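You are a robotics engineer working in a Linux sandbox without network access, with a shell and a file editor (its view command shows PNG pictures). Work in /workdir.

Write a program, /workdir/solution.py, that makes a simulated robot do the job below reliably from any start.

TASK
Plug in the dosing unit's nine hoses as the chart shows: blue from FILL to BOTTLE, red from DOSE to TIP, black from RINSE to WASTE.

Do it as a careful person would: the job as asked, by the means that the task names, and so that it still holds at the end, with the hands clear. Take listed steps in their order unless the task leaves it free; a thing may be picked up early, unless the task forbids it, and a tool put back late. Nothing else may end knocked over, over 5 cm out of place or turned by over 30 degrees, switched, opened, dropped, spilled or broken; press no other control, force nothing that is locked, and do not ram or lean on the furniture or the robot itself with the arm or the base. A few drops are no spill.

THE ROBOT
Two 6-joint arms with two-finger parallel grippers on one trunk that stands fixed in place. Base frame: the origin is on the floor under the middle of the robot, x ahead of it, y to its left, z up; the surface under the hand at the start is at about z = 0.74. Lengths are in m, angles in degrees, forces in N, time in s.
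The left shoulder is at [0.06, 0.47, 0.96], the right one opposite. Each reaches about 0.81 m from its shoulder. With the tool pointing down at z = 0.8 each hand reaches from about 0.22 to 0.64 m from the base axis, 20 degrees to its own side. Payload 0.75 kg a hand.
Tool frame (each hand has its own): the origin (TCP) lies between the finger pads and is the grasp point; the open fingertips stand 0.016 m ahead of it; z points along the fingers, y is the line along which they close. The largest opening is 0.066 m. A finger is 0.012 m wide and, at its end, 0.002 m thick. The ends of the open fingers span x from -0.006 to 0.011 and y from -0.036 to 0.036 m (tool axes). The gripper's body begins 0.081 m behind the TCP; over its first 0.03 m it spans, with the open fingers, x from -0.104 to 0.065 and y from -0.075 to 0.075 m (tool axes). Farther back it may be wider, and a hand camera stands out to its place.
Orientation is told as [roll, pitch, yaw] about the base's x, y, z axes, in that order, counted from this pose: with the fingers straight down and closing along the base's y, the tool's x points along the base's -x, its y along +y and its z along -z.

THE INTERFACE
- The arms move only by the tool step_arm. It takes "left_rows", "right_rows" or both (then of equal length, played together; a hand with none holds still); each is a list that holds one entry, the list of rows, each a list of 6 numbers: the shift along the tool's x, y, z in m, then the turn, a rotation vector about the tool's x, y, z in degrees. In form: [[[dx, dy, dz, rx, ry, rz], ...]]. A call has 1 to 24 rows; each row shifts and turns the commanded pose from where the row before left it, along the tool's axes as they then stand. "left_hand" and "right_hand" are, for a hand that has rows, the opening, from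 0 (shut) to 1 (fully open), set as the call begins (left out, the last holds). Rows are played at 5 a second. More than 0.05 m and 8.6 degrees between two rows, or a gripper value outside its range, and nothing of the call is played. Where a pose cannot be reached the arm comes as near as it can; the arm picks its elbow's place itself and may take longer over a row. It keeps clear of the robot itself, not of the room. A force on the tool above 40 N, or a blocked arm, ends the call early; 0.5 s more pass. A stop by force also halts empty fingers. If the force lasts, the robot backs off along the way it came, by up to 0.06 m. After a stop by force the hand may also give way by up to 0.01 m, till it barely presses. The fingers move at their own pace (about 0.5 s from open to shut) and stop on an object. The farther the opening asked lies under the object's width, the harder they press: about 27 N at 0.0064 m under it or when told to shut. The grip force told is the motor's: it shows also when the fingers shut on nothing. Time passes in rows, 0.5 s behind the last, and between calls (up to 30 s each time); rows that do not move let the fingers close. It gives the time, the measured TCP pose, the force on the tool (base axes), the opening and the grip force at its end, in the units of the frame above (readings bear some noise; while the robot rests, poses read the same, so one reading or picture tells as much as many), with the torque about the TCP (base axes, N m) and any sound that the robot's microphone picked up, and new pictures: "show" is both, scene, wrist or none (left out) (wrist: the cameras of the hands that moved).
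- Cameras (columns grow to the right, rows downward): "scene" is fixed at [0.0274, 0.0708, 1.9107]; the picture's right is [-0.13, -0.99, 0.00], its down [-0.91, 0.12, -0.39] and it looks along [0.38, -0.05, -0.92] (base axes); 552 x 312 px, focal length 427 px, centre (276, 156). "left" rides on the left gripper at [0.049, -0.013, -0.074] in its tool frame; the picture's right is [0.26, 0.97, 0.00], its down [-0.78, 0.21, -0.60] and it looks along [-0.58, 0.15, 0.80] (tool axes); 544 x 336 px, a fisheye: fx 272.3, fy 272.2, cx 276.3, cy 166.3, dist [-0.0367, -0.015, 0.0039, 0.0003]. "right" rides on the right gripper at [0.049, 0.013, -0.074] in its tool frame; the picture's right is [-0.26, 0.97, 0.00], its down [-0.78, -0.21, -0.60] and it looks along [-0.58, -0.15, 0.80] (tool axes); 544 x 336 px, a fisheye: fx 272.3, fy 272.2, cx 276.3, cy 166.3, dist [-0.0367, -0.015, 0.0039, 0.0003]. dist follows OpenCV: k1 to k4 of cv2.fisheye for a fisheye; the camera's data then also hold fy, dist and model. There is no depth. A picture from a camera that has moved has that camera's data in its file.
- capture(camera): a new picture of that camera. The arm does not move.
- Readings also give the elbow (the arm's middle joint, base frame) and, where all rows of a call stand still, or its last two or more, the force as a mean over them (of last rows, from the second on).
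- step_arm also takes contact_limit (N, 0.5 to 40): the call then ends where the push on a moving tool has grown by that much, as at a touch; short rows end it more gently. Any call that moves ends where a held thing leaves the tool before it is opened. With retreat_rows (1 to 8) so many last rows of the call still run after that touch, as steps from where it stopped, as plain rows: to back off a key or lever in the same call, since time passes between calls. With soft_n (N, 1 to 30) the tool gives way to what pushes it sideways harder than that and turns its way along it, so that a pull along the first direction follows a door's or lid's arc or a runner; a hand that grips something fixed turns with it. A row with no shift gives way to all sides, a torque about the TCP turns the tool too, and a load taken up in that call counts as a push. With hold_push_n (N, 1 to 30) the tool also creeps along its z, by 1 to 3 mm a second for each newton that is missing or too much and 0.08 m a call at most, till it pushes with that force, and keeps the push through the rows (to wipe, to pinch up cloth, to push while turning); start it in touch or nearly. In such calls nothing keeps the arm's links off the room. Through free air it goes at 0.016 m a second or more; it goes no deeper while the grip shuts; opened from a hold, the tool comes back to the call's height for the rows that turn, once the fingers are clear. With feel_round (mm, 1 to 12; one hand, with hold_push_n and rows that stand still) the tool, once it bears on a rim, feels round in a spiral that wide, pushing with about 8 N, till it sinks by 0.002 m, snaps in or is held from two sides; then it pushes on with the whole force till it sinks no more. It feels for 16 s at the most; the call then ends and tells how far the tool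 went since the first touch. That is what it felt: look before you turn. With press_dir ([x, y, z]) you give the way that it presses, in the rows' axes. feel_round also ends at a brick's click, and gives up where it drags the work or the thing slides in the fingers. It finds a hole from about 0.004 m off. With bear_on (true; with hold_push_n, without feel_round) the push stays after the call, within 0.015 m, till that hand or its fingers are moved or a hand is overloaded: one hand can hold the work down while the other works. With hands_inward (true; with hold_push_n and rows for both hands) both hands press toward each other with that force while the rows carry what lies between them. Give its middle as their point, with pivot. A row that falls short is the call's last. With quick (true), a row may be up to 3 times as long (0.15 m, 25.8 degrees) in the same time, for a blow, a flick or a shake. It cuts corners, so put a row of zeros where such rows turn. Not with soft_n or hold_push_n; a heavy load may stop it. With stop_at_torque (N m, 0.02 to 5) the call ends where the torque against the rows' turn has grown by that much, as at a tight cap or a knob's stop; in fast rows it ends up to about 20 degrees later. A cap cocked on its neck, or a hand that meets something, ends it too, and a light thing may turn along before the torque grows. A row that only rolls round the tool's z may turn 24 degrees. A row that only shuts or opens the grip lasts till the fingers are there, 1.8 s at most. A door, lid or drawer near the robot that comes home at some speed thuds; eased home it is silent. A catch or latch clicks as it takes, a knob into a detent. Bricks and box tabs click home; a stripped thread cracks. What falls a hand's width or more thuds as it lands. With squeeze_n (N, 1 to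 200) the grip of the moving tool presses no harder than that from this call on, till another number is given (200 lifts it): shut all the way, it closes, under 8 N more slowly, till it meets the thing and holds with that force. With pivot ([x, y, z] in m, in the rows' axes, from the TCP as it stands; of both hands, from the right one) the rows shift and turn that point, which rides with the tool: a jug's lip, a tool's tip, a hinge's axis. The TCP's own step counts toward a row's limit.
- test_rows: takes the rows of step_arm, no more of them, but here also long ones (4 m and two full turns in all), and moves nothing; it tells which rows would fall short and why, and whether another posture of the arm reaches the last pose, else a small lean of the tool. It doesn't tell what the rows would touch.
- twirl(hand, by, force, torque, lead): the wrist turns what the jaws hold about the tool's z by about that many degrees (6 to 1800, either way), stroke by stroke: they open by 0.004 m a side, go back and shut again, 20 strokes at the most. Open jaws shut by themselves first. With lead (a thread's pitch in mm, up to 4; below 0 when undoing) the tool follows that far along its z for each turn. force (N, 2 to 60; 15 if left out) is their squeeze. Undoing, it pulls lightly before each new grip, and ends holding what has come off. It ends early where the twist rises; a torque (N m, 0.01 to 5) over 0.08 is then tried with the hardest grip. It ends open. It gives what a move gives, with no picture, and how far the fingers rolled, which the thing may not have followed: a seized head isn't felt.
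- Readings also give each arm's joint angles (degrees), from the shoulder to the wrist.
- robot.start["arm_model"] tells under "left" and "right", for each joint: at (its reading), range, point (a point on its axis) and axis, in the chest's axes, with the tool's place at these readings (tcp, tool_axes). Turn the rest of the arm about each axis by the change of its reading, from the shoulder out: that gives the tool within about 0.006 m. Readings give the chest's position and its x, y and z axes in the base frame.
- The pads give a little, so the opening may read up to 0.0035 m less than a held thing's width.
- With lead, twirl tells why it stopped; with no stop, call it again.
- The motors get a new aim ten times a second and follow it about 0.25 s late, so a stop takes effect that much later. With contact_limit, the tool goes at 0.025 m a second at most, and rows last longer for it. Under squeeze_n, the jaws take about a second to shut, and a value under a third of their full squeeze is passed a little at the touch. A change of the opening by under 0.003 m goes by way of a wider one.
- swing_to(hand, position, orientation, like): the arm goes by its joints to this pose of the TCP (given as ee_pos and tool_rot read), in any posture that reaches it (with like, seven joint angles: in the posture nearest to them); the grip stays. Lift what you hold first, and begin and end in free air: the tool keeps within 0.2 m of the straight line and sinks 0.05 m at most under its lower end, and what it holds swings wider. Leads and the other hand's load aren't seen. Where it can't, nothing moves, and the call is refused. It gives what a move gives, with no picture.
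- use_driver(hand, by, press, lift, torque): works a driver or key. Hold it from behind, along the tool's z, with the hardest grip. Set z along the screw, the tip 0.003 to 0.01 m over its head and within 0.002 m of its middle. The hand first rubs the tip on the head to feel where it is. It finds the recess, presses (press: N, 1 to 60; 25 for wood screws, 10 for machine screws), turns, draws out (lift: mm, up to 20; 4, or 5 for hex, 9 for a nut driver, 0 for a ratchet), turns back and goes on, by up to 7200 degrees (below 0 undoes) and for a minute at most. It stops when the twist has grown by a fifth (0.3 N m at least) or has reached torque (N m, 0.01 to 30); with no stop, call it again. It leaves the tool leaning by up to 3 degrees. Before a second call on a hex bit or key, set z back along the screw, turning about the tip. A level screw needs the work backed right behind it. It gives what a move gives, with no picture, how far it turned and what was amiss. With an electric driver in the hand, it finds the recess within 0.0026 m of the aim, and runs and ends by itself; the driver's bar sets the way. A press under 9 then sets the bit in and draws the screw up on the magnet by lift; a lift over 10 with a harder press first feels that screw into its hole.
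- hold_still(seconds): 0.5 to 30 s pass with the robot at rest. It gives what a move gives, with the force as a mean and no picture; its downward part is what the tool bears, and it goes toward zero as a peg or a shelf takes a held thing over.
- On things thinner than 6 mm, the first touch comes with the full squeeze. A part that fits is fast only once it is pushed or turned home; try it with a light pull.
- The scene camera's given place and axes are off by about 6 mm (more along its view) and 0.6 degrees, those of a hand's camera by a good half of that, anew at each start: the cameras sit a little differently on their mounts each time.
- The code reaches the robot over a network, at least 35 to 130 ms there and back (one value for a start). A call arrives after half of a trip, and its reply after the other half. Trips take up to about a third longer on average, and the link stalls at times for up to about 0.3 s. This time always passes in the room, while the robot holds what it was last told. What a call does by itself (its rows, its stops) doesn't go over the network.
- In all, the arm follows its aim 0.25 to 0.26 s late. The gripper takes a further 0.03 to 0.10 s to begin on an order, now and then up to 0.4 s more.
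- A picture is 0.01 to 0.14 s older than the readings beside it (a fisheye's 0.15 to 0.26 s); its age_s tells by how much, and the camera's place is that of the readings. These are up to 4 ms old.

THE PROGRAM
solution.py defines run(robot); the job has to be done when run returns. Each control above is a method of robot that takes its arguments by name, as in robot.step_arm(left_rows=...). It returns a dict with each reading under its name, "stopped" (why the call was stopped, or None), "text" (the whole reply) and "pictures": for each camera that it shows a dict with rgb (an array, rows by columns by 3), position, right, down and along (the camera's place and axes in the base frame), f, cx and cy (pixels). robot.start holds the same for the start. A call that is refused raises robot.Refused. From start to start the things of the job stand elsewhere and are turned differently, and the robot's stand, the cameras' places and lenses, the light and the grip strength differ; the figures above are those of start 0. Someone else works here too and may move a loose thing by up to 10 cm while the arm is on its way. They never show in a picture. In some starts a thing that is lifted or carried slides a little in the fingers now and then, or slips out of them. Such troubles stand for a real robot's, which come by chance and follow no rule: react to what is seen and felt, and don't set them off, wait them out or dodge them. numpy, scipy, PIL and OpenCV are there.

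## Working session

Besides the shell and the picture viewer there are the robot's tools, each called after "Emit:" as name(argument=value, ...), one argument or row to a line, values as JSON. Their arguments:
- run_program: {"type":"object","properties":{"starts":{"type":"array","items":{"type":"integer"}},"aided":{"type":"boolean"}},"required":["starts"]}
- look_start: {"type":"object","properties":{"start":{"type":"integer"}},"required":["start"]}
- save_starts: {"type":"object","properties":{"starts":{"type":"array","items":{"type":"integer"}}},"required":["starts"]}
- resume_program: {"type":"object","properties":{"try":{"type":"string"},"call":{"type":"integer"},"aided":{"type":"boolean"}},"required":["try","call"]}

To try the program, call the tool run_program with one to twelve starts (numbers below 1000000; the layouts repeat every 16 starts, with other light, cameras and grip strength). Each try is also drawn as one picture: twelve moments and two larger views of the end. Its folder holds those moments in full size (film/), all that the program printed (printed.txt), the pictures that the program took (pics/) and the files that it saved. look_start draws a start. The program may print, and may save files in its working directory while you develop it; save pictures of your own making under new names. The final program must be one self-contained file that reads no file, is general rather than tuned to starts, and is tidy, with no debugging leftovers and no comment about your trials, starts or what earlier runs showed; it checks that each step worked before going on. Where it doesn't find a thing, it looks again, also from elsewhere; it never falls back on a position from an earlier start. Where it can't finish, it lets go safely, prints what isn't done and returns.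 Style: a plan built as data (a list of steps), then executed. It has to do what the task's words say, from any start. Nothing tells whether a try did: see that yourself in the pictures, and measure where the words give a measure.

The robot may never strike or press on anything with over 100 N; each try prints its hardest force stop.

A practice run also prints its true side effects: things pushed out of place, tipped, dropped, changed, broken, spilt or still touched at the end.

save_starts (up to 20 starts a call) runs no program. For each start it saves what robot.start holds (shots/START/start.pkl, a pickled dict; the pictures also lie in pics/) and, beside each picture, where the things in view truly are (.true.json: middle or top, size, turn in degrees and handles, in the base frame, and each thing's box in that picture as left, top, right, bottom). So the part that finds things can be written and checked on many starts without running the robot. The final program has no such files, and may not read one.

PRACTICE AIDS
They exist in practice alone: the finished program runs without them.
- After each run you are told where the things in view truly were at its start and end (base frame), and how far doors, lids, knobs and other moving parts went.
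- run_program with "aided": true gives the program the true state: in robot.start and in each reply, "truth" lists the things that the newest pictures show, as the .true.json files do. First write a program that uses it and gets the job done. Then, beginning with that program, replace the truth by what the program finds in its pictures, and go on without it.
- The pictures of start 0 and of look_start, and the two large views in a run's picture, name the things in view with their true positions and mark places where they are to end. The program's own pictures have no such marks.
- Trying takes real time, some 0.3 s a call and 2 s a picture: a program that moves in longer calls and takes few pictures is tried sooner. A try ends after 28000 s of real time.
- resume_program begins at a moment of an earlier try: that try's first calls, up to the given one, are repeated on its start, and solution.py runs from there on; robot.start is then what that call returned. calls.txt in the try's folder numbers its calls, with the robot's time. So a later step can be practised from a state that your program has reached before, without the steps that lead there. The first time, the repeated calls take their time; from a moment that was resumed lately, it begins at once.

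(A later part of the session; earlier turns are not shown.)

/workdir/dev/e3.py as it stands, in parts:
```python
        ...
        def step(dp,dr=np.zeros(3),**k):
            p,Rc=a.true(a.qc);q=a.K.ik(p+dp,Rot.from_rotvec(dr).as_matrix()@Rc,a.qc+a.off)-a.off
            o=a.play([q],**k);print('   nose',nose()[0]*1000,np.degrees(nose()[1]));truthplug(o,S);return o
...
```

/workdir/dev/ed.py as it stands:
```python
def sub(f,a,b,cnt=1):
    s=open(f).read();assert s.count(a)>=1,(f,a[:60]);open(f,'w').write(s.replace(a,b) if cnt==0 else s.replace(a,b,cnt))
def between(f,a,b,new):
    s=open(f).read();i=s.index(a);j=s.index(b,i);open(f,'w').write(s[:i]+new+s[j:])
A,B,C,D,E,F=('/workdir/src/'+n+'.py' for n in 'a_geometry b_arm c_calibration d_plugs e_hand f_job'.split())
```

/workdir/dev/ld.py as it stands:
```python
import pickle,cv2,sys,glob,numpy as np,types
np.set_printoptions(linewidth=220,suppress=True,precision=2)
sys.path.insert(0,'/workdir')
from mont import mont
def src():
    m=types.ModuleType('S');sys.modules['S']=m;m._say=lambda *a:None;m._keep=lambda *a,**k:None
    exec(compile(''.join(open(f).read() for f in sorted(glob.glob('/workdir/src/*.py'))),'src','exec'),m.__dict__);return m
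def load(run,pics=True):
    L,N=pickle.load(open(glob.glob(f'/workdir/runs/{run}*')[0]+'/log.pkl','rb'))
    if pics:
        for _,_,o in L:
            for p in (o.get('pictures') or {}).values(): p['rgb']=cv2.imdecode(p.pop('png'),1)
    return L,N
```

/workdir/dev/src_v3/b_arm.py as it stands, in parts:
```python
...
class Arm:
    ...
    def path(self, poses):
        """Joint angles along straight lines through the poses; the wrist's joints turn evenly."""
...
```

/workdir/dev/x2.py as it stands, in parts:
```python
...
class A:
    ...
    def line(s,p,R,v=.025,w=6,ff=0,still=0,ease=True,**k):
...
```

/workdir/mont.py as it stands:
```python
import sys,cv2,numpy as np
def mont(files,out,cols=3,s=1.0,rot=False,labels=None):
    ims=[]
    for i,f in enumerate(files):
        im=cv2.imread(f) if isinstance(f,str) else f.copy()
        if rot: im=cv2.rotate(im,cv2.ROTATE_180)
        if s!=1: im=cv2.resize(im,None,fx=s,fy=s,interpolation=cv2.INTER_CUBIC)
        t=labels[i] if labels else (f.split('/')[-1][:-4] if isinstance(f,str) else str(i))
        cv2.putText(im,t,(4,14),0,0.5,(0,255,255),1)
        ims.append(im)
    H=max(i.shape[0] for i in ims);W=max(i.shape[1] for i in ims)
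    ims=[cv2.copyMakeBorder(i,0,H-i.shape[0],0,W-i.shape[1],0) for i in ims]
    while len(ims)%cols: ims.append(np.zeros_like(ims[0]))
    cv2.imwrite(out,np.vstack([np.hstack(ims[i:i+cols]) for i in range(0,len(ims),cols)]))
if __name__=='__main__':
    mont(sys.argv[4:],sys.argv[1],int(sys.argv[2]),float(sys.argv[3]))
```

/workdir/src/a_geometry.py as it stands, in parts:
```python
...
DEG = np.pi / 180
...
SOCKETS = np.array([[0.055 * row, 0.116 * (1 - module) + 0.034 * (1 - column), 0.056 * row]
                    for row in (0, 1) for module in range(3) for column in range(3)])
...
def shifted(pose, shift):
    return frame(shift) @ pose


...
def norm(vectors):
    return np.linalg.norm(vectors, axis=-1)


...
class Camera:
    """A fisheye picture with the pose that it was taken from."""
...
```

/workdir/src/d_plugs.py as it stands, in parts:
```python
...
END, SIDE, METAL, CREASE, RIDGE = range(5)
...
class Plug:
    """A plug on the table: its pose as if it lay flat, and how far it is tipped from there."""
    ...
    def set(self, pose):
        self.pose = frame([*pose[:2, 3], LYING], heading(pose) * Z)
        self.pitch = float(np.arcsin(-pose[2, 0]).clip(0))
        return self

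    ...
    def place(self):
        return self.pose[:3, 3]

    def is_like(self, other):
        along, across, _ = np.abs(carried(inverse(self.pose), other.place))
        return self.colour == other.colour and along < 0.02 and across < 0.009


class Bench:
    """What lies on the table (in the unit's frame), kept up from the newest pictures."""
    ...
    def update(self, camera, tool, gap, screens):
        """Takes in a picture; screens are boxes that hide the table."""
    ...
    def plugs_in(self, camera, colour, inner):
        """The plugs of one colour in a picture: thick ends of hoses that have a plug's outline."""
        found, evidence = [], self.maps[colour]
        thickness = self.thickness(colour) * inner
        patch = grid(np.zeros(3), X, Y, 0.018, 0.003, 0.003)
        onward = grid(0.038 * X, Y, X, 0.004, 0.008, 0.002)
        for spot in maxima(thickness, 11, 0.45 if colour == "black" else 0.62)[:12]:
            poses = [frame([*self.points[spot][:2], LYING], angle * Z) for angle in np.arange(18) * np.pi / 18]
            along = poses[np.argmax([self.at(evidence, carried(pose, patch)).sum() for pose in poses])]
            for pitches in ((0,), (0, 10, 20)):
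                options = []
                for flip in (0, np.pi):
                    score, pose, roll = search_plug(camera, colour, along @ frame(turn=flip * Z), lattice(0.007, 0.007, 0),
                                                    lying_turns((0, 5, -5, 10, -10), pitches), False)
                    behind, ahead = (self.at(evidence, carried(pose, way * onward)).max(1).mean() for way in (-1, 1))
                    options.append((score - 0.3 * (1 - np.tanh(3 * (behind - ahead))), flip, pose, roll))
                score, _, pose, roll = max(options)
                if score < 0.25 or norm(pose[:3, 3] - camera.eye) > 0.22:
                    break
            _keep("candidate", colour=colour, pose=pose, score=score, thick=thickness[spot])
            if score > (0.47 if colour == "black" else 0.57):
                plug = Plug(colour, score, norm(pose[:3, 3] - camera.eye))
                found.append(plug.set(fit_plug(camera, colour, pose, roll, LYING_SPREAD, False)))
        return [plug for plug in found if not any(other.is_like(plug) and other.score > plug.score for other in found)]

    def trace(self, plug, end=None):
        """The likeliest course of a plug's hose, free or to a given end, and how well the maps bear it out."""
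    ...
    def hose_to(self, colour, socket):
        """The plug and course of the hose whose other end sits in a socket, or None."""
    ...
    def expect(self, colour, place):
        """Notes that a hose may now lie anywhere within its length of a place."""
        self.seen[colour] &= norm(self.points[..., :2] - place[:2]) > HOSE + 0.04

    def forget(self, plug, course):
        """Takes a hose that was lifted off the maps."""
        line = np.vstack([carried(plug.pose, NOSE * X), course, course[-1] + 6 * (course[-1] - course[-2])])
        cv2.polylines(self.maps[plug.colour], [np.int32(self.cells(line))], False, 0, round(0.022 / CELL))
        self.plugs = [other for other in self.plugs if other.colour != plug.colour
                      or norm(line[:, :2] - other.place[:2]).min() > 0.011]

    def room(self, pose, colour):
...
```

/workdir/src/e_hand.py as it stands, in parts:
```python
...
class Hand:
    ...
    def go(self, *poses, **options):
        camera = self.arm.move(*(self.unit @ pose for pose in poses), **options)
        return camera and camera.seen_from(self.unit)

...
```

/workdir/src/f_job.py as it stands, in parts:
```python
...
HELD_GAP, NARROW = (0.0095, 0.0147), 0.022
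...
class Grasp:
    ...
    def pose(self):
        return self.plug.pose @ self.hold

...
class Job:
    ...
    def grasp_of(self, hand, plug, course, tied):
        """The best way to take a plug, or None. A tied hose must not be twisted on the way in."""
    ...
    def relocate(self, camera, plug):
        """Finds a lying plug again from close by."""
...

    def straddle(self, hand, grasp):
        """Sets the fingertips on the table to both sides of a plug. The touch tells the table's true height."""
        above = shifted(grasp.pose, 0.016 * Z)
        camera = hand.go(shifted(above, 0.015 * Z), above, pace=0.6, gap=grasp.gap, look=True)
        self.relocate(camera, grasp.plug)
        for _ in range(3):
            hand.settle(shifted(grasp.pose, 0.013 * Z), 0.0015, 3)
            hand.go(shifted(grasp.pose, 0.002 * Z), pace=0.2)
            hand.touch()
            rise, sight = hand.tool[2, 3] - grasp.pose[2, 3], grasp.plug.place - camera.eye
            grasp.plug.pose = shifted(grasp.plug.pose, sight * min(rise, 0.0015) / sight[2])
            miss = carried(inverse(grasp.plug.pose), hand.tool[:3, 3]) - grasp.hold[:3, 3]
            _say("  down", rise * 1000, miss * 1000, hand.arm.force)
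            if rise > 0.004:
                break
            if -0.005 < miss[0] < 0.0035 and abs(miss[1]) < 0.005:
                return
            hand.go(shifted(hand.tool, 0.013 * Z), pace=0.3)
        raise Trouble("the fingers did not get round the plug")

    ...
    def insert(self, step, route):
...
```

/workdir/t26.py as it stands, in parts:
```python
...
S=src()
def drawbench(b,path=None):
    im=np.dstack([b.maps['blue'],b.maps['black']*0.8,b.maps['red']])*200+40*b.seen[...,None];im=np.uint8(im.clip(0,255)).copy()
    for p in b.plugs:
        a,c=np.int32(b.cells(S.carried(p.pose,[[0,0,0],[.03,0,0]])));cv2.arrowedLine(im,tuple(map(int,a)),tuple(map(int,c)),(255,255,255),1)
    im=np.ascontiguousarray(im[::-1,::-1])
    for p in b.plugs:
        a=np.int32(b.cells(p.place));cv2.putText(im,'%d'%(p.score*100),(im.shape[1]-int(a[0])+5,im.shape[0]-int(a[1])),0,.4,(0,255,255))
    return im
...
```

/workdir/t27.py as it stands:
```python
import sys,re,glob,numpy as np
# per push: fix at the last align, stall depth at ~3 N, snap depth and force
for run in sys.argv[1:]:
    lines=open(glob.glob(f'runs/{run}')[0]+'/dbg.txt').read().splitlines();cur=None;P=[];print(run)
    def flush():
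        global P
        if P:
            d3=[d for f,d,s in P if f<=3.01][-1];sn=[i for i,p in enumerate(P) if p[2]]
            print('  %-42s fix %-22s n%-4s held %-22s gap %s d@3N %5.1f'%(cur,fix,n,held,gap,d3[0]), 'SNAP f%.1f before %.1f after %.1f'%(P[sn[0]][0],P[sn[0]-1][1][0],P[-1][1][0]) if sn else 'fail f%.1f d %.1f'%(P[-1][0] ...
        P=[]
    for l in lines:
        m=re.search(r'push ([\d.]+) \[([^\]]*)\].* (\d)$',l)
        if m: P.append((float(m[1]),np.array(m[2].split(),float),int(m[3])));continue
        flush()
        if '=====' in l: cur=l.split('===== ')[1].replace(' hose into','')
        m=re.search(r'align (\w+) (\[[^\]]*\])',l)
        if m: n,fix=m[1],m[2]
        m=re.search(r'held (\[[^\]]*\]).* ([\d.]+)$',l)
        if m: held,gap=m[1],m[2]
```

```bash
cd /workdir && sed -i "s/40\*b.seen\[...,None\]/40*b.seen['black'][...,None]/" t26.py && cat > t28.py <<'EOF'
import sys,time;sys.path.insert(0,'dev')
from ld import *
from t26 import drawbench,S
# RUN...: replays the bench and prints, at each look, the tied hoses found
for run in sys.argv[1:]:
    L,N=load(run);b=S.Bench();open_={};col=None;t=time.time()
    for kind,c,k in N:
        if kind=='plug': col=k['colour'];last=S.Plug(col,1,1).set(k['plug'])
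        if kind=='held' and last is not None:
            for p in b.plugs:
                if p.is_like(last): b.forget(p,b.trace(p)[0]);break
            last=None
        if kind=='home':
            s=k['socket']
            if s<9: open_[col]=s;b.expect(col,S.SOCKETS[s])
            else: open_.pop(col)
        if kind=='look':
            b.update(S.Camera(dict(L[c][2]['pictures'][k['side']]),k['pose']),k['tool'],0.066,k['seated'])
            out=[]
            for cl,s in open_.items():
                end=S.SOCKETS[s]-0.034*S.X;h=b.hose_to(cl,s)
                out.append(cl+str(s)+' '+' '.join('%s(%d,%d p%d s%d %d/%d)'%('*'*(h is not None and h[0] is p),*p.place[:2]*1000,p.pitch/S.DEG,p.score*100,b.trace(p,end)[1]*100,b.trace(p)[1]*100) for p in b.plugs if p.colour==cl and S.norm(p.place-end)<0.25))
            if out: print(run[4:],c,' | '.join(out))
    print(time.time()-t)
EOF
python3 t28.py 015_start1 015_start3
```

```text
start1 60 blue3 *(-89,218 p0 s94 85/85) (45,231 p0 s86 22/83) (-192,193 p0 s93 71/83)
start1 61 blue3 *(-89,216 p19 s94 85/85) (-189,189 p19 s60 51/75) (45,231 p0 s86 22/84)
start1 119 red5 (-137,-199 p0 s97 62/92)
start1 150 red5 *(-105,-218 p0 s90 90/90) (-135,-197 p0 s78 24/93) | black4 (-128,-94 p0 s50 51/73)
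start1 151 red5 (-136,-195 p19 s88 15/89) *(-104,-218 p19 s95 90/90) | black4 (-128,-94 p0 s50 51/73)
start1 177 black4 *(-149,-156 p0 s88 86/85) (-128,-94 p0 s50 50/73)
start1 178 black4 *(-150,-156 p0 s80 84/84) (-128,-94 p0 s50 50/73)
start1 244 blue8 *(-46,-259 p19 s93 50/56)
start1 275 blue8 *(36,-277 p10 s88 73/77) (-46,-259 p19 s93 45/39) | red7 (-140,-197 p19 s94 49/43)
start1 306 blue8 *(36,-274 p0 s98 93/93) | red7  | black6 
start1 307 blue8 *(35,-275 p19 s94 93/93) | red7  | black6 
start1 336 red7 *(-137,-283 p0 s83 76/76) | black6 *(-120,-252 p0 s75 68/67) (-115,-180 p0 s48 32/58)
start1 337 red7 *(-137,-284 p0 s96 78/78) | black6 *(-120,-253 p1 s55 68/68) (-115,-180 p0 s48 32/58)
start1 364 black6 *(-118,-265 p0 s74 68/68)
start1 365 black6 *(-119,-266 p0 s91 66/66)
start1 366 black6 *(-119,-266 p0 s91 66/66)
start1 367 black6 *(-119,-266 p0 s91 66/66)
start1 368 black6 *(-119,-266 p0 s91 66/66)
start1 369 black6 *(-119,-266 p0 s91 63/63)
start1 370 black6 *(-119,-266 p0 s91 63/63)
start1 371 black6 *(-119,-266 p0 s78 66/66)
start1 372 black6 *(-119,-266 p0 s78 66/66)
start1 373 black6 *(-118,-265 p0 s86 62/62)
start1 404 black6 *(-118,-265 p0 s86 62/62)
start1 438 black6 *(-118,-265 p0 s86 62/62) | red0 
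start1 472 black6 *(-118,-265 p0 s86 62/62) | red0 *(-99,317 p9 s92 83/85) | blue1 *(-92,293 p0 s96 84/94) (42,230 p20 s94 27/57) (-192,192 p0 s94 34/37)
start1 474 black6 *(-118,-265 p0 s86 62/62) | red0 *(-99,317 p9 s92 83/85) | blue1 *(-92,293 p0 s96 84/94) (42,230 p20 s94 27/57) (-192,192 p0 s94 34/37)
start1 506 black2 *(-78,259 p0 s93 66/66) (99,264 p20 s83 57/54) (-138,272 p20 s64 25/27) | red0 *(-99,317 p9 s92 68/68) | blue1 (-142,278 p0 s63 33/30) (42,230 p20 s94 15/10) (-192,192 p0 s94 25/21)
start1 507 black2 *(-78,259 p19 s75 66/66) (99,264 p20 s83 43/20) | red0 *(-99,317 p9 s92 74/74) | blue1 *(-142,278 p0 s97 71/71) (42,230 p20 s94 22/7) (-192,192 p0 s94 25/24)
start1 601 black2 *(-37,230 p0 s80 59/59) | red0 *(-92,324 p1 s94 88/88) | blue1 *(-142,278 p0 s97 87/87) (-192,192 p0 s94 25/27)
start1 602 black2 *(-38,228 p19 s91 66/66) | red0 *(-92,324 p1 s94 87/87) | blue1 *(-142,277 p8 s97 87/87) (-192,192 p0 s94 19/20)
start1 664 black2 *(-38,228 p19 s91 57/57) | red0 *(-92,324 p0 s94 88/88) | blue1 *(-142,277 p8 s97 87/87) (-192,192 p0 s94 19/20)
start1 665 black2 *(-40,228 p19 s93 62/62) | red0 *(-92,324 p0 s94 88/88) | blue1 *(-142,277 p8 s97 88/88) (-192,192 p0 s94 19/20)
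start1 746 black2 (-40,228 p19 s93 14/16) | red0 *(-92,324 p0 s94 77/77) | blue1 *(-142,277 p8 s97 82/82) (-192,192 p0 s94 15/19)
start1 747 black2  | red0 *(-92,324 p0 s94 81/81) | blue1 *(-142,277 p8 s97 84/84)
start1 748 black2  | red0 *(-92,324 p0 s94 81/81) | blue1 *(-142,277 p8 s97 84/84)
start1 749 black2  | red0 *(-92,324 p0 s94 81/81) | blue1 *(-142,277 p8 s97 84/84)
start1 750 black2  | red0 *(-92,324 p0 s94 81/81) | blue1 *(-142,277 p8 s97 85/85)
start1 751 black2  | red0 *(-92,324 p0 s94 88/88) | blue1 *(-142,277 p8 s97 87/87)
start1 752 black2  | red0 *(-92,324 p0 s94 80/80) | blue1 *(-142,277 p8 s97 75/75)
start1 753 black2  | red0 *(-92,324 p0 s94 89/89) | blue1 *(-142,277 p8 s97 76/76)
start1 754 black2  | red0 *(-92,324 p0 s94 89/89) | blue1 *(-142,277 p8 s97 76/76)
start1 755 black2  | red0 *(-92,324 p0 s96 91/91) | blue1 *(-142,277 p8 s97 84/84)
start1 756 black2  | red0 *(-92,325 p0 s96 90/90) | blue1 *(-142,277 p8 s97 84/84)
start1 761 black2  | red0 *(-91,323 p0 s93 90/90) | blue1 *(-142,277 p8 s97 85/85)
start1 762 black2  | red0 *(-91,322 p19 s95 91/91) | blue1 *(-142,278 p9 s92 85/85)
start1 825 black2  | blue1 *(-142,278 p9 s92 85/85)
start1 826 black2  | blue1 *(-143,278 p0 s95 85/85)
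45.7837131023407
start3 59 blue3 *(-103,201 p0 s86 81/81) (-76,179 p0 s88 52/88)
start3 60 blue3 *(-103,202 p19 s94 83/83) (-76,180 p0 s93 52/89)
start3 117 red5 (-141,-251 p0 s96 47/56)
start3 150 red5 *(-97,-202 p0 s92 87/87) | black4 
start3 151 red5 *(-97,-201 p19 s95 87/87) | black4 *(-139,-164 p9 s55 82/82)
start3 180 black4 *(-139,-163 p0 s74 87/87) (-124,-111 p0 s50 57/76)
start3 181 black4 *(-140,-164 p20 s82 87/87) (-124,-111 p0 s50 57/76)
start3 244 blue8 *(-71,-270 p19 s92 56/56)
start3 278 blue8 (-71,-270 p19 s92 38/42) | red7 
start3 290 blue8 (-71,-270 p19 s92 20/22) | red7 
start3 292 blue8  | red7 *(-113,-285 p0 s96 79/79)
start3 294 blue8  | red7 *(-113,-285 p0 s96 79/79)
start3 325 blue8  | red7 *(-113,-285 p0 s96 86/86) | black6 *(-165,-233 p0 s76 81/81) (-147,-200 p0 s52 -9/49) (-122,-147 p0 s55 1/74)
start3 326 blue8  | red7 *(-118,-285 p0 s98 85/85) | black6 *(-167,-234 p0 s76 76/76) (-122,-147 p0 s55 -2/47)
start3 327 blue8  | red7 *(-118,-285 p0 s98 85/85) | black6 *(-167,-234 p0 s76 76/76) (-122,-147 p0 s55 -2/47)
start3 328 blue8  | red7 *(-118,-285 p0 s98 85/85) | black6 *(-167,-234 p0 s76 76/76) (-122,-147 p0 s55 -2/47)
start3 329 blue8  | red7 *(-118,-285 p0 s98 83/82) | black6 *(-167,-233 p0 s71 71/71)
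start3 330 blue8  | red7 *(-118,-285 p0 s98 91/91) | black6 *(-167,-234 p0 s71 77/77)
start3 331 blue8  | red7 *(-118,-285 p0 s98 91/91) | black6 *(-167,-234 p0 s71 79/79)
start3 332 blue8 *(-114,-329 p0 s88 90/90) | red7 *(-118,-285 p0 s97 82/82) | black6 *(-167,-233 p0 s84 79/79) (-122,-140 p0 s47 2/50)
start3 333 blue8 *(-114,-329 p0 s88 90/90) | red7 *(-118,-285 p0 s97 82/82) | black6 *(-167,-233 p0 s84 79/79) (-122,-140 p0 s47 2/50)
start3 334 blue8 *(-114,-331 p0 s93 87/87) | red7 *(-117,-285 p0 s95 87/87) | black6 *(-167,-233 p0 s84 83/83) (-122,-140 p0 s47 2/50)
start3 335 blue8 *(-114,-330 p0 s67 80/80) | red7 *(-118,-285 p0 s96 86/86) | black6 *(-167,-233 p0 s84 83/83) (-122,-140 p0 s47 2/49)
start3 336 blue8 *(-113,-329 p0 s95 88/88) | red7 *(-117,-285 p0 s97 87/87) | black6 *(-167,-233 p0 s84 83/83) (-122,-140 p0 s47 2/50)
start3 347 blue8 *(-113,-329 p0 s95 86/86) | red7 *(-117,-285 p0 s97 87/87) | black6 *(-164,-224 p0 s66 80/80)
start3 348 blue8 *(-114,-329 p0 s93 88/88) | red7 *(-118,-285 p0 s97 87/87) | black6 *(-164,-224 p0 s66 80/80)
start3 359 blue8 *(-117,-330 p0 s96 89/89) | red7 *(-160,-268 p0 s86 72/72) | black6 *(-167,-234 p0 s76 75/75)
start3 360 blue8 *(-117,-329 p0 s95 89/89) | red7 *(-158,-267 p9 s91 72/72) | black6 *(-167,-234 p0 s76 75/75)
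start3 390 red7 *(-158,-267 p9 s91 80/80) | black6 *(-167,-234 p0 s76 77/77)
start3 391 red7 *(-158,-267 p19 s95 80/80) | black6 *(-167,-234 p0 s76 80/80)
start3 419 black6 *(-167,-234 p0 s76 82/82) (-142,-193 p0 s47 -33/23)
start3 420 black6 *(-165,-233 p19 s74 82/82)
start3 434 black6 (-168,-228 p0 s88 34/34)
start3 435 black6 (-169,-228 p0 s79 32/33)
start3 436 black6 (-169,-228 p0 s79 32/33)
start3 437 black6 (-169,-228 p0 s79 32/33)
start3 438 black6 *(-169,-228 p0 s79 53/53) (-117,-130 p0 s57 7/53)
start3 439 black6 *(-169,-228 p0 s79 57/55)
start3 440 black6 *(-169,-228 p0 s79 57/57)
start3 442 black6 *(-166,-226 p19 s77 59/59)
start3 455 black6 *(-171,-227 p0 s90 53/53)
start3 456 black6 *(-171,-227 p0 s77 52/52)
start3 457 black6 *(-171,-227 p0 s77 52/52)
start3 458 black6 *(-171,-227 p0 s77 52/52)
start3 459 black6 *(-171,-227 p0 s77 54/54) (-127,-143 p0 s50 4/47)
start3 460 black6 *(-171,-226 p0 s83 57/55)
start3 461 black6 *(-171,-226 p0 s83 58/58)
start3 462 black6 *(-169,-227 p20 s77 58/58)
start3 474 black6 *(-174,-226 p0 s79 52/52)
start3 475 black6 *(-174,-225 p0 s79 52/52)
start3 476 black6 *(-174,-225 p0 s79 52/52)
start3 477 black6 *(-174,-225 p0 s79 52/52)
start3 478 black6 *(-174,-225 p0 s79 54/54) (-125,-139 p0 s54 3/49)
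start3 479 black6 *(-174,-225 p0 s79 58/58)
start3 480 black6 *(-174,-225 p0 s79 59/59)
start3 482 black6 *(-171,-224 p19 s83 58/58)
start3 544 red0 *(-195,319 p0 s90 56/56)
start3 574 red0 (-195,319 p0 s90 23/44) | blue1 *(-107,287 p0 s92 73/73) (149,260 p19 s94 38/56) (-76,180 p0 s93 -18/35)
start3 604 red0 *(-67,314 p0 s89 87/87) (-195,319 p0 s90 25/20) | blue1 *(-107,287 p0 s92 80/80) (149,260 p19 s94 38/23) (-76,180 p0 s93 32/40) | black2 *(-67,252 p0 s92 73/73)
start3 605 red0 *(-67,315 p0 s89 88/88) | blue1 *(-107,287 p0 s92 80/80) (149,260 p19 s94 38/23) (-76,180 p0 s93 28/40) | black2 *(-63,247 p20 s62 71/71)
start3 606 red0 *(-68,315 p0 s95 82/82) | blue1 *(-108,288 p0 s94 83/83) (149,260 p19 s94 30/12) | black2 *(-63,247 p20 s62 62/62)
start3 607 red0 *(-68,315 p0 s95 82/82) | blue1 *(-108,288 p0 s94 83/83) | black2 *(-63,247 p20 s62 62/62)
start3 608 red0 *(-68,315 p0 s95 82/82) | blue1 *(-108,288 p0 s94 83/83) | black2 *(-63,247 p20 s62 62/62)
start3 609 red0 *(-68,315 p0 s95 82/82) | blue1 *(-108,288 p0 s94 83/83) | black2 *(-63,247 p20 s62 52/52)
start3 610 red0 *(-68,315 p0 s95 86/86) | blue1 *(-108,288 p0 s94 84/84) | black2 *(-63,247 p20 s62 63/63)
start3 611 red0 *(-68,315 p0 s95 80/80) | blue1 *(-108,288 p0 s94 76/76) | black2 *(-63,247 p20 s62 64/64)
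start3 612 red0 *(-67,315 p0 s90 83/83) | blue1 *(-106,286 p9 s96 77/77) | black2 *(-63,248 p20 s61 72/72)
start3 667 red0 *(-68,314 p0 s93 82/82) | blue1 *(-106,286 p9 s96 63/63)
start3 668 red0 *(-67,315 p20 s95 83/83) | blue1 *(-106,288 p9 s89 65/64)
start3 753 red0 (-112,310 p0 s91 19/20) | blue1 
start3 754 red0 *(-112,311 p0 s86 60/60) | blue1 *(-113,274 p0 s70 64/64)
start3 755 red0 *(-112,311 p0 s86 60/60) | blue1 *(-113,274 p0 s70 64/64)
start3 756 red0 *(-112,311 p0 s86 60/60) | blue1 *(-113,274 p0 s70 64/64)
start3 757 red0 *(-112,311 p0 s86 60/60) | blue1 *(-113,274 p0 s70 78/78)
start3 758 red0 *(-112,310 p20 s95 59/60) | blue1 
start3 788 blue1 *(-112,273 p0 s93 78/78)
start3 789 blue1 *(-111,272 p20 s95 79/79)
start3 909 blue1 (-77,287 p0 s95 32/32)
start3 910 blue1 *(-77,287 p0 s95 52/52)
start3 911 blue1 *(-77,287 p0 s95 52/52)
start3 912 blue1 *(-77,287 p0 s95 52/52)
start3 913 blue1 *(-77,287 p0 s95 52/52)
start3 914 blue1 *(-77,287 p0 s95 52/52)
start3 915 blue1 *(-77,287 p0 s95 57/57)
start3 917 blue1 *(-75,286 p20 s94 55/55)
65.80460953712463
```

```bash
cd /workdir && python3 - <<'EOF'
import sys;sys.path.insert(0,'dev')
from ed import *
sub(D,'''            for pitches in ((0,), (0, 10, 20)):''','''            least = 0.47 if colour == "black" else 0.57
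            for pitches in ((0,), (0, 15)):''')
sub(D,'if score < 0.25 or norm(pose[:3, 3] - camera.eye) > 0.22:','if not 0.25 < score < least or norm(pose[:3, 3] - camera.eye) > 0.22:')
sub(D,'if score > (0.47 if colour == "black" else 0.57):','if score > least:')
sub(D,'''        self.plugs = [other for other in self.plugs if other.colour != plug.colour
                      or norm(line[:, :2] - other.place[:2]).min() > 0.011]
''','''        self.plugs = [other for other in self.plugs if other.colour != plug.colour
                      or min(norm(other.place - plug.place) - 0.01, norm(other.place - line[-1]) - 0.035) > 0]
''')
sub(F,'''    def straddle(self, hand, grasp):
        """Sets the fingertips on the table to both sides of a plug. The touch tells the table's true height."""
        above = shifted(grasp.pose, 0.016 * Z)
        camera = hand.go(shifted(above, 0.015 * Z), above, pace=0.6, gap=grasp.gap, look=True)
        self.relocate(camera, grasp.plug)
''','''    def straddle(self, hand, grasp):
        """Sets the fingertips on the table to both sides of a plug. The touch tells the table's true height."""
        above = shifted(grasp.pose, 0.016 * Z)
        camera = hand.go(shifted(above, 0.015 * Z), above, pace=0.6, gap=grasp.gap, look=True)
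        self.relocate(camera, grasp.plug)
        refined = self.grasp_of(hand, grasp.plug, grasp.course, False)
        if refined and refined.gap >= min(grasp.gap, NARROW + 0.001) and grasp.plug.pitch > 5 * DEG:
            grasp.hold = refined.hold
''')
EOF
grep -n "def grasp_of" -A 24 src/f_job.py; dev/mk.sh; cat dev/mk.sh
```

```text
200:    def grasp_of(self, hand, plug, course, tied):
201-        """The best way to take a plug, or None. A tied hose must not be twisted on the way in."""
202-        room = self.bench.room(plug.pose, plug.colour)
203-        wide = float(np.clip(2 * (room - 0.0045), NARROW, 0.032))
204-        base = (1 - plug.score + 3 * max(0.02 - room, 0) / 0.02 + 10 * max(abs(plug.place[1]) - 0.42, 0)
205-                + sum(norm(plug.place - miss) < 0.025 for miss in self.misses))
206-        best_tilt = 20 - round(plug.pitch / DEG)
207-        options = sorted((abs(twist) / 25 + abs(lean) / 25 + abs(roll) / 5, twist, best_tilt + lean, roll)
208-                         for twist, lean, roll in product((0, 6, -6, 12, -12), (0, -7, 7), (0, 7, -7)))
209-        for cost, *angles in options:
210-            gap = NARROW if angles[2] else wide
211-            grasp = Grasp(plug, course, hold_on(*np.radians(angles), gap), gap, base + cost)
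212-            if not (hand.margin(grasp.pose) > 1.5 * DEG and hand.allows(grasp.pose, gap)
213-                    and hand.allows(grasp.hover, FULL_GAP)):
214-                continue
215-            winding = hand.winding(grasp.pose)
216-            if abs(winding - hand.winding(grasp.hover)) < 1 and not (tied and abs(winding) > 200 * DEG):
217-                return grasp
218-        return None
219-
220-    def approach(self, step):
221-        """Hovers over the plug for a step, once a picture from there has shown that it can be taken."""
222-        hand, lookouts, target = step.hand, filter(np.any, self.lookouts(step)), None
223-        while self.hints:
224-            self.look(hand, hand.view([*self.hints.pop()[:2], LYING], 0.24))
#!/bin/bash
cd /workdir; cat src/*.py dev/harness.py > solution.py; echo "_STEPS = ${1:-99}" >> solution.py; python3 -m py_compile solution.py
```

```bash
cd /workdir && python3 - <<'EOF'
import sys;sys.path.insert(0,'dev')
from ed import *
between(F,'        refined = self.grasp_of(hand, grasp.plug','        for _ in range(3):\n            hand.settle','''        if grasp.plug.pitch > 5 * DEG:
            grasp = self.grasp_of(hand, grasp.plug, grasp.course, False) or grasp
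            hand.go(shifted(grasp.pose, 0.016 * Z), pace=0.4, gap=grasp.gap)
''')
sub(F,'''        hand, lookouts, target = step.hand, filter(np.any, self.lookouts(step)), None
''','''        hand, target = step.hand, None
        lookouts = (pose for pose in self.lookouts(step) if pose is not None)
''')
EOF
python3 dev/names.py; dev/mk.sh
```

```text
undefined {} {}
unused []
```

Emit:
run_program(
  starts=[4,6],
)

```text
start 4: the program ran to its end; ended at 1158 s after 719 calls; force stops 0; side effects: none; picture: runs/016_start4/film.png
truly, at the start (base frame, m): blue hose middle [0.465, 0.165, 0.743]; blue hose plug middle [0.345, 0.158, 0.746], turned 169.0 degrees; blue hose plug middle [0.585, 0.172, 0.746], turned -157.0 degrees; blue hose middle [0.402, -0.352, 0.743]; blue hose plug middle [0.281, -0.352, 0.746], turned 166.0 degrees; blue hose plug middle [0.522, -0.351, 0.746], turned -161.0 degrees; blue hose middle [0.443, 0.356, 0.743]; blue hose plug middle [0.326, 0.327, 0.746], turned 180.0 degrees; blue hose plug middle [0.559, 0.386, 0.746], turned -147.0 degrees; red hose middle [0.475, -0.486, 0.745]; red hose plug middle [0.359, -0.458, 0.746], turned 179.0 degrees; red hose plug middle [0.584, -0.535, 0.746], turned 149.0 degrees; red hose middle [0.432, 0.259, 0.743]; red hose plug middle [0.313, 0.24, 0.746], turned -177.0 degrees; red hose plug middle [0.55, 0.278, 0.746], turned -160.0 degrees; red hose middle [0.52, -0.33, 0.743]
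truly, at the end (base frame, m): blue hose middle [0.381, -0.029, 0.796]; blue hose plug middle [0.413, -0.041, 0.776], turned 96.0 degrees; blue hose plug middle [0.468, -0.041, 0.831], turned -66.0 degrees; blue hose middle [0.388, -0.2, 0.816]; blue hose plug middle [0.413, -0.225, 0.776], turned 103.0 degrees; blue hose plug middle [0.468, -0.157, 0.832], turned 91.0 degrees; blue hose middle [0.38, 0.07, 0.797]; blue hose plug middle [0.413, 0.041, 0.775], turned 150.0 degrees; blue hose plug middle [0.468, 0.075, 0.832], turned -89.0 degrees; red hose middle [0.381, -0.207, 0.801]; red hose plug middle [0.413, -0.191, 0.776], turned -166.0 degrees; red hose plug middle [0.468, -0.191, 0.832], turned -29.0 degrees; red hose middle [0.388, 0.077, 0.799]; red hose plug middle [0.468, 0.041, 0.831], turned 91.0 degrees; red hose plug middle [0.413, 0.075, 0.775], turned 89.0 degrees; red hose middle [0.385, -0.105, 0.8]
red hose into ACID TIP: the plug would not go in
All nine hoses are plugged in.

start 6: the program ran to its end; ended at 1056 s after 650 calls; force stops 0; side effects: none; picture: runs/016_start6/film.png
truly, at the start (base frame, m): blue hose middle [0.513, 0.155, 0.743]; blue hose plug middle [0.394, 0.138, 0.746], turned 173.0 degrees; blue hose plug middle [0.633, 0.171, 0.746], turned -153.0 degrees; blue hose middle [0.509, -0.379, 0.743]; blue hose plug middle [0.39, -0.366, 0.746], turned 159.0 degrees; blue hose plug middle [0.629, -0.393, 0.746], turned -167.0 degrees; blue hose middle [0.554, 0.25, 0.745]; blue hose plug middle [0.434, 0.252, 0.746], turned 177.0 degrees; blue hose plug middle [0.674, 0.256, 0.746], turned -151.0 degrees; red hose middle [0.526, -0.535, 0.743]; red hose plug middle [0.406, -0.529, 0.746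], turned 171.0 degrees; red hose plug middle [0.646, -0.541, 0.746], turned -172.0 degrees; red hose middle [0.399, 0.283, 0.743]; red hose plug middle [0.284, 0.246, 0.746], turned -122.0 degrees; red hose plug middle [0.514, 0.317, 0.746], turned -102.0 degrees; red hose middle [0.454, -0.253, 0.743]
truly, at the end (base frame, m): blue hose middle [0.431, -0.029, 0.797]; blue hose plug middle [0.463, -0.041, 0.776], turned 90.0 degrees; blue hose plug middle [0.518, -0.041, 0.832], turned -89.0 degrees; blue hose middle [0.44, -0.207, 0.803]; blue hose plug middle [0.463, -0.225, 0.776], turned 162.0 degrees; blue hose plug middle [0.518, -0.157, 0.831], turned 75.0 degrees; blue hose middle [0.432, 0.076, 0.796]; blue hose plug middle [0.463, 0.041, 0.775], turned 139.0 degrees; blue hose plug middle [0.518, 0.075, 0.831], turned 4.0 degrees; red hose middle [0.431, -0.201, 0.794]; red hose plug middle [0.463, -0.191, 0.775], turned -110.0 degrees; red hose plug middle [0.518, -0.191, 0.832], turned 88.0 degrees; red hose middle [0.432, 0.068, 0.797]; red hose plug middle [0.518, 0.041, 0.832], turned 91.0 degrees; red hose plug middle [0.463, 0.075, 0.776], turned -67.0 degrees; red hose middle [0.432, -0.105, 0.803]
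All nine hoses are plugged in.
```

View /workdir/runs/016_start4/film.png

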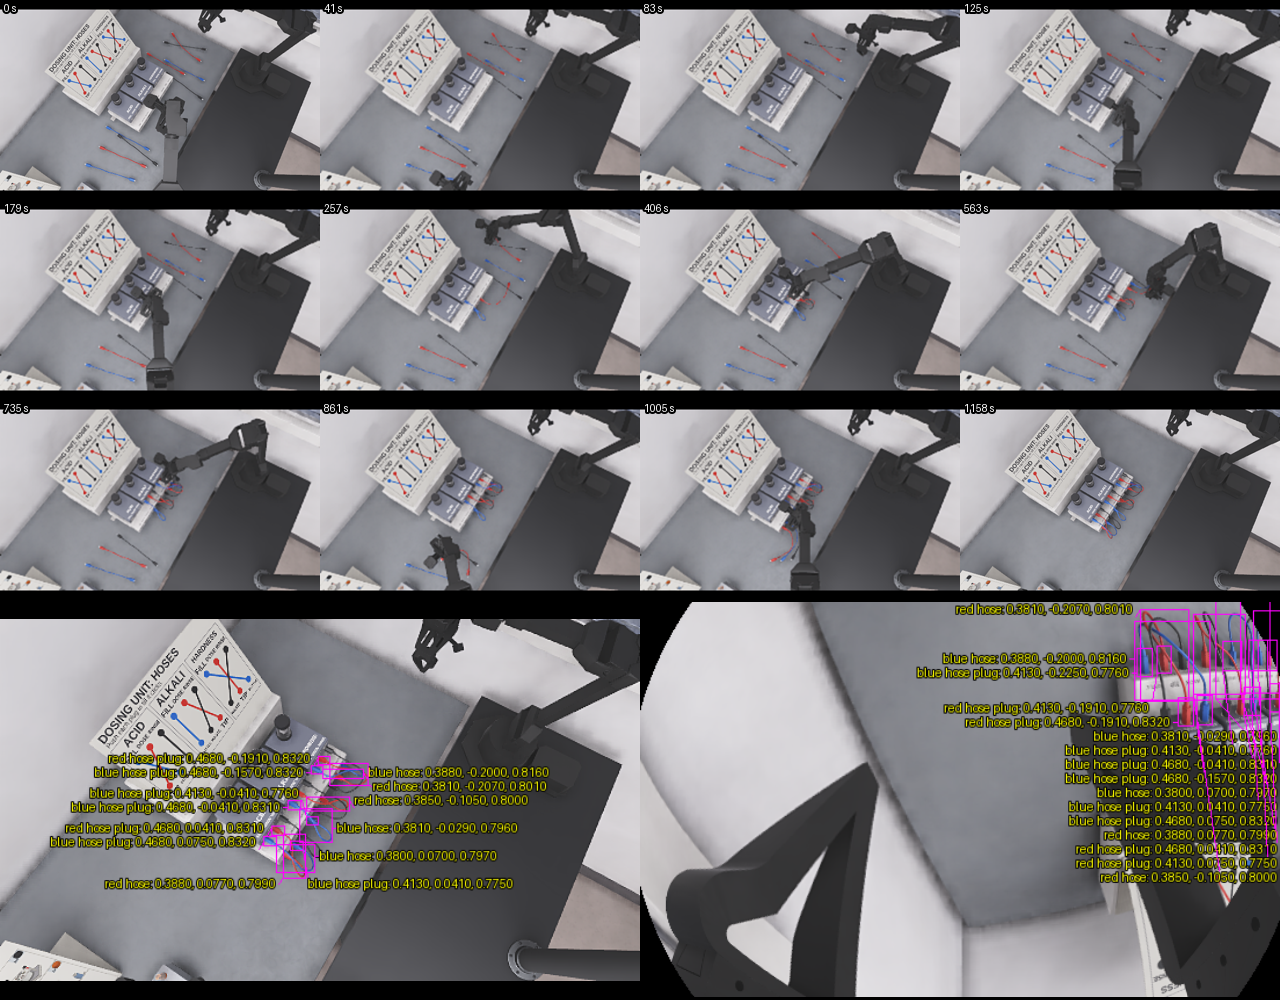

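```bash
cd /workdir; cat > ov.sh <<'EOF'
#!/bin/bash
for r in "$@"; do echo "## $r"; grep -E "TROUBLE|GAVE|wall|SLID|search|draw out|pinched|stopped" runs/$r/dbg.txt | uniq | cut -c1-170; grep inspect runs/$r/dbg.txt | awk '{printf "%s:%s%s ", $4,$5,($6=="True"?"":"!")} END {print ""}'; done
EOF
chmod +x ov.sh; ./ov.sh 016_start4 016_start6; python3 t27.py 016_start4 016_start6; grep -h "touched" runs/016_start*/dbg.txt | awk '{printf "%s/%s ", $4,$NF}'; echo; grep -h " down" runs/016_start*/dbg.txt | awk '{printf "%s ", $4}'
```

```text
## 016_start4
[57 140.5] search
[159 302.9] search
[211 378.4]   held [-2.33  0.09  8.12] off [ 0.56  0.09  4.52 -2.05 -6.37 -0.  ] scores 0.14 0.28 SLID 11.2
[272 481.4] search
[273 486.1] search
[322 568.0]   held [-5.6  -0.11 16.27] off [ 2.24 -0.11 -1.15 -2.4  -2.86 -0.35] scores 0.31 0.38 SLID 12.9
[381 647.1] search
[502 821.5]   held [ 1.13 -0.28 12.52] off [ 1.55  0.12 -0.76 -3.25 -4.68  0.13] scores 0.38 0.46 SLID 12.9
[515 834.9] TROUBLE the plug would not go in
[625 1014.8] search
[719 1158.3] wall 1888.14 cpu 42.89
0:0.32 1:0.16 2:0.45 9:0.26 10:0.25 11:0.58 3:0.24 4:0.44 5:0.28 12:0.16 13:0.27 14:0.51 6:0.43 7:0.19 8:0.05 15:0.25 16:0.22 17:0.63 
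## 016_start6
[62 153.5] search
[170 320.8] search
[534 885.3] search
[650 1055.5] wall 1711.85 cpu 39.91
0:0.34 1:0.0 2:0.43 9:0.09 10:0.3 11:0.49 3:0.23 4:0.43 5:0.13 12:0.22 13:0.21 14:0.57 6:0.44 7:0.18 8:0.25 15:0.07 16:0.24 17:0.62 
016_start4
  blue ALKALI BOTTLE left                    fix [-0.13 -0.34  0.06]    n113  held [-1.28 -0.08 12.42]    gap 12.9 d@3N   3.8 SNAP f9.0 before 5.0 after 8.8 yz 1.4 0.4
  blue ALKALI FILL left                      fix [-0.09  0.17 -0.08]    n146  held [ 2.04 -0.26 11.55]    gap 12.9 d@3N   0.9 SNAP f7.5 before 3.4 after 7.6 yz 0.8 0.9
  red ALKALI TIP right                       fix [-0.02 -0.22  0.08]    n97   held [ 0.9   0.11 11.12]    gap 12.9 d@3N   2.8 SNAP f9.0 before 6.8 after 9.6 yz 0.9 0.1
  black ALKALI WASTE right                   fix [ 0.04 -0.21 -0.09]    n115  held [ 1.02  0.1  11.68]    gap 12.9 d@3N   3.4 SNAP f9.0 before 6.6 after 9.2 yz 0.7 0.0
  red ALKALI DOSE right                      fix [-0.09  0.13  0.13]    n112  held [-2.29  0.1  12.81]    gap 12.8 d@3N   3.0 SNAP f9.0 before 5.0 after 9.8 yz 0.5 -0.1
  black ALKALI RINSE right                   fix [-0.06  0.08 -0.08]    n108  held [-2.7   0.1   8.12]    gap 11.2 d@3N   3.9 SNAP f10.5 before 6.2 after 10.2 yz 0.9 0.9
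  blue HARDNESS BOTTLE right                 fix [0.21 0.06 0.33]       n68   held [ 0.95  0.13 11.26]    gap 12.9 d@3N   2.2 SNAP f9.0 before 7.3 after 9.2 yz 0.8 0.8
  red HARDNESS TIP right                     fix [0.27 0.02 0.32]       n72   held [-0.83  0.07 11.95]    gap 12.9 d@3N   2.6 SNAP f9.0 before 7.2 after 8.6 yz 0.5 -0.4
  black HARDNESS WASTE right                 fix [ 0.2  -0.34  0.01]    n78   held [-5.04 -0.22 15.8 ]    gap 12.9 d@3N   4.2 SNAP f9.0 before 8.5 after 10.5 yz 0.9 0.1
  blue HARDNESS FILL right                   fix [ 0.31  0.26 -0.07]    n22   held [-1.29 -0.2  12.43]    gap 11.2 d@3N   3.8 SNAP f9.0 before 8.3 after 10.3 yz 0.3 0.2
  red HARDNESS DOSE right                    fix [ 0.71 -0.18 -0.15]    n25   held [-1.37  0.04 12.15]    gap 12.9 d@3N   3.1 SNAP f7.5 before 6.3 after 8.9 yz 0.9 0.5
  black HARDNESS RINSE right                 fix [ 0.46  0.03 -0.11]    n28   held [-0.47  0.14 11.89]    gap 12.4 d@3N   3.2 SNAP f10.5 before 7.5 after 9.2 yz 0.8 -1.0
  red ACID TIP left                          fix [-0.34 -0.02 -0.28]    n79   held [ 1.92 -0.52 11.76]    gap 12.9 d@3N  -3.0 fail f7.5 d -2.7 yz -0.7 -0.3
  red ACID TIP left                          fix [-0.18  0.01 -0.2 ]    n76   held [ 2.15 -0.55 11.54]    gap 12.9 d@3N  -2.7 fail f7.5 d 1.7 yz -0.1 -0.2
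  red ACID TIP left                          fix [-0.3   0.03 -0.11]    n77   held [ 1.79 -0.36 11.61]    gap 12.9 d@3N  -0.7 fail f7.5 d 1.7 yz 0.4 0.3
  red ACID TIP left                          fix [-0.41  0.09 -0.36]    n72   held [ 0.73 -0.21 12.97]    gap 12.9 d@3N  -1.2 fail f7.5 d -1.3 yz -0.1 -0.2
  red ACID TIP left                          fix [-0.08  0.1  -0.37]    n73   held [-1.98 -0.01 12.52]    gap 12.8 d@3N   0.5 SNAP f9.0 before 6.8 after 8.6 yz 0.9 0.1
  blue ACID BOTTLE left                      fix [-0.44  0.01 -0.16]    n71   held [-0.33 -0.05 11.86]    gap 12.9 d@3N   2.8 SNAP f7.5 before 7.2 after 9.1 yz 1.0 -0.1
  black ACID WASTE left                      fix [-0.29  0.23 -0.11]    n75   held [-2.3   0.02 12.78]    gap 12.9 d@3N   0.2 SNAP f7.5 before 3.8 after 7.8 yz 0.8 -0.1
  black ACID RINSE left                      fix [ 1.02  0.45 -0.97]    n31   held [-1.31 -0.04 10.88]    gap 12.1 d@3N   0.8 SNAP f9.0 before 3.0 after 6.7 yz 0.4 0.1
  red ACID DOSE left                         fix [ 0.26  0.29 -0.62]    n27   held [-0.62 -0.14 12.57]    gap 12.9 d@3N   0.7 SNAP f9.0 before 4.8 after 7.8 yz 0.9 0.4
  blue ACID FILL left                        fix [ 0.99  0.65 -0.91]    n26   held [-1.83 -0.04 12.37]    gap 11.4 d@3N   2.6 SNAP f7.5 before 5.9 after 8.2 yz 0.2 0.9
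016_start6
  blue ALKALI BOTTLE left                    fix [0.35 0.87 0.53]       n82   held [-0.5   0.32 11.88]    gap 13.0 d@3N   3.9 SNAP f9.0 before 7.7 after 9.6 yz -0.8 1.1
  blue ALKALI FILL left                      fix [ 0.62 -0.    1.  ]    n187  held [-2.21  0.42 12.05]    gap 13.0 d@3N   2.4 SNAP f9.0 before 7.2 after 9.2 yz -0.7 0.3
  red ALKALI TIP right                       fix [0.43 0.04 0.23]       n87   held [-2.26 -0.2  12.54]    gap 13.0 d@3N   2.4 SNAP f9.0 before 7.0 after 9.1 yz 0.2 0.9
  black ALKALI WASTE right                   fix [ 0.63 -0.14 -0.14]    n97   held [ 0.73 -0.21 11.92]    gap 13.0 d@3N   3.3 SNAP f9.0 before 6.8 after 9.5 yz 0.4 0.4
  red ALKALI DOSE right                      fix [ 0.75 -0.33  0.04]    n71   held [-0.26 -0.38 11.68]    gap 11.4 d@3N   3.3 SNAP f9.0 before 8.3 after 10.5 yz 0.1 -0.3
  black ALKALI RINSE right                   fix [ 0.6  -0.28  0.08]    n109  held [-1.54 -0.27 11.98]    gap 13.0 d@3N   3.3 SNAP f7.5 before 5.1 after 9.4 yz 0.1 0.7
  blue HARDNESS BOTTLE right                 fix [-0.11  0.15  0.58]    n50   held [-0.25 -0.13 11.94]    gap 13.0 d@3N   2.2 SNAP f9.0 before 6.8 after 9.2 yz 0.2 0.5
  red HARDNESS TIP right                     fix [-0.05  0.06  0.1 ]    n81   held [-2.55 -0.14 12.95]    gap 13.0 d@3N   3.2 SNAP f9.0 before 6.1 after 9.1 yz -0.1 0.1
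  black HARDNESS WASTE right                 fix [0.1  0.11 0.21]       n84   held [ 0.95 -0.17 11.54]    gap 13.0 d@3N   4.1 SNAP f9.0 before 6.5 after 9.6 yz 0.4 -0.2
  blue HARDNESS FILL right                   fix [ 0.46 -0.33 -0.36]    n27   held [ 0.93 -0.18 11.64]    gap 12.9 d@3N   2.7 SNAP f9.0 before 7.2 after 9.4 yz 0.2 0.1
  red HARDNESS DOSE right                    fix [ 0.25 -0.34 -0.  ]    n24   held [ 0.59 -0.11  9.8 ]    gap 11.4 d@3N   2.0 SNAP f9.0 before 4.7 after 8.8 yz 0.2 0.7
  black HARDNESS RINSE right                 fix [ 0.38 -0.38  0.1 ]    n28   held [ 2.32 -0.25 11.41]    gap 12.6 d@3N   2.7 SNAP f9.0 before 5.7 after 9.8 yz 0.3 -0.3
  red ACID TIP left                          fix [0.3  0.57 0.87]       n72   held [ 2.54  0.36 11.16]    gap 13.0 d@3N   2.1 SNAP f9.0 before 7.0 after 8.6 yz -0.5 0.5
  blue ACID BOTTLE left                      fix [0.61 0.59 0.55]       n65   held [ 1.35  0.34 11.58]    gap 13.0 d@3N   1.7 SNAP f9.0 before 6.2 after 8.2 yz -0.6 0.8
  black ACID WASTE left                      fix [0.25 0.51 0.85]       n70   held [ 3.88  0.31 10.76]    gap 13.0 d@3N   2.6 SNAP f9.0 before 5.2 after 9.2 yz -0.7 0.9
  black ACID RINSE left                      fix [0.77 0.17 0.89]       n27   held [ 0.    0.3  11.41]    gap 13.0 d@3N  -0.8 fail f7.5 d -0.3 yz -1.9 -0.6
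  black ACID RINSE left                      fix [0.85 0.28 0.96]       n31   held [ 0.35  0.31 11.49]    gap 13.0 d@3N   0.1 SNAP f10.5 before 4.2 after 8.0 yz -1.1 0.6
  red ACID DOSE left                         fix [0.74 0.12 0.63]       n29   held [ 3.    0.39 10.11]    gap 11.4 d@3N   4.2 SNAP f9.0 before 7.5 after 9.2 yz -0.5 1.3
  blue ACID FILL left                        fix [0.61 0.25 0.67]       n27   held [-0.27  0.28 10.22]    gap 13.0 d@3N   1.4 SNAP f7.5 before 5.9 after 7.4 yz -0.9 1.0
-2.08/7.2] -2.09/6.6] -1.81/7.6] -4.5/10.1] -1.61/7.5] -5.24/13.5] -3.01/10.5] -2.69/7.4] -4.06/8.6] -4.66/8.7] -3.15/16.6] -2.6/9.3] -2.59/9.7] -1.03/3.3] -5.18/8.6] -3.46/10.3] -2.28/9.4] -1.1/6.8] -2.95/10.3] -3.49/7.2] -1.99/7.8] -3.51/6.3] -3.51/5.2] -3.19/7.9] -3.91/11.2] -3.6/7.2] -2.7/9.3] -2.2/9.9] -3.8/8.4] -2.61/10.6] -2.19/10.8] -1.5/9.9] -0.18/9.9] -1.08/] -0.27/] -1.2/7.8] -5.53/7.9] -1.6/7.7] 0.2/3.2] 
-0.9 0.49 -0.8 -0.83 1.89 -2.14 -0.71 -0.62 -1.02 -0.57 -0.97 -0.66 -0.9 1.28 -1.43 -1.29 -1.11 0.01 0.05 -0.8 0.25 -0.25 -0.64 -0.36 -0.52 -0.46 -0.46 0.1 -0.54 -0.39 -0.4 -0.3 1.57 1.08 2.06 -0.05 0.12 0.36 0.98 
```

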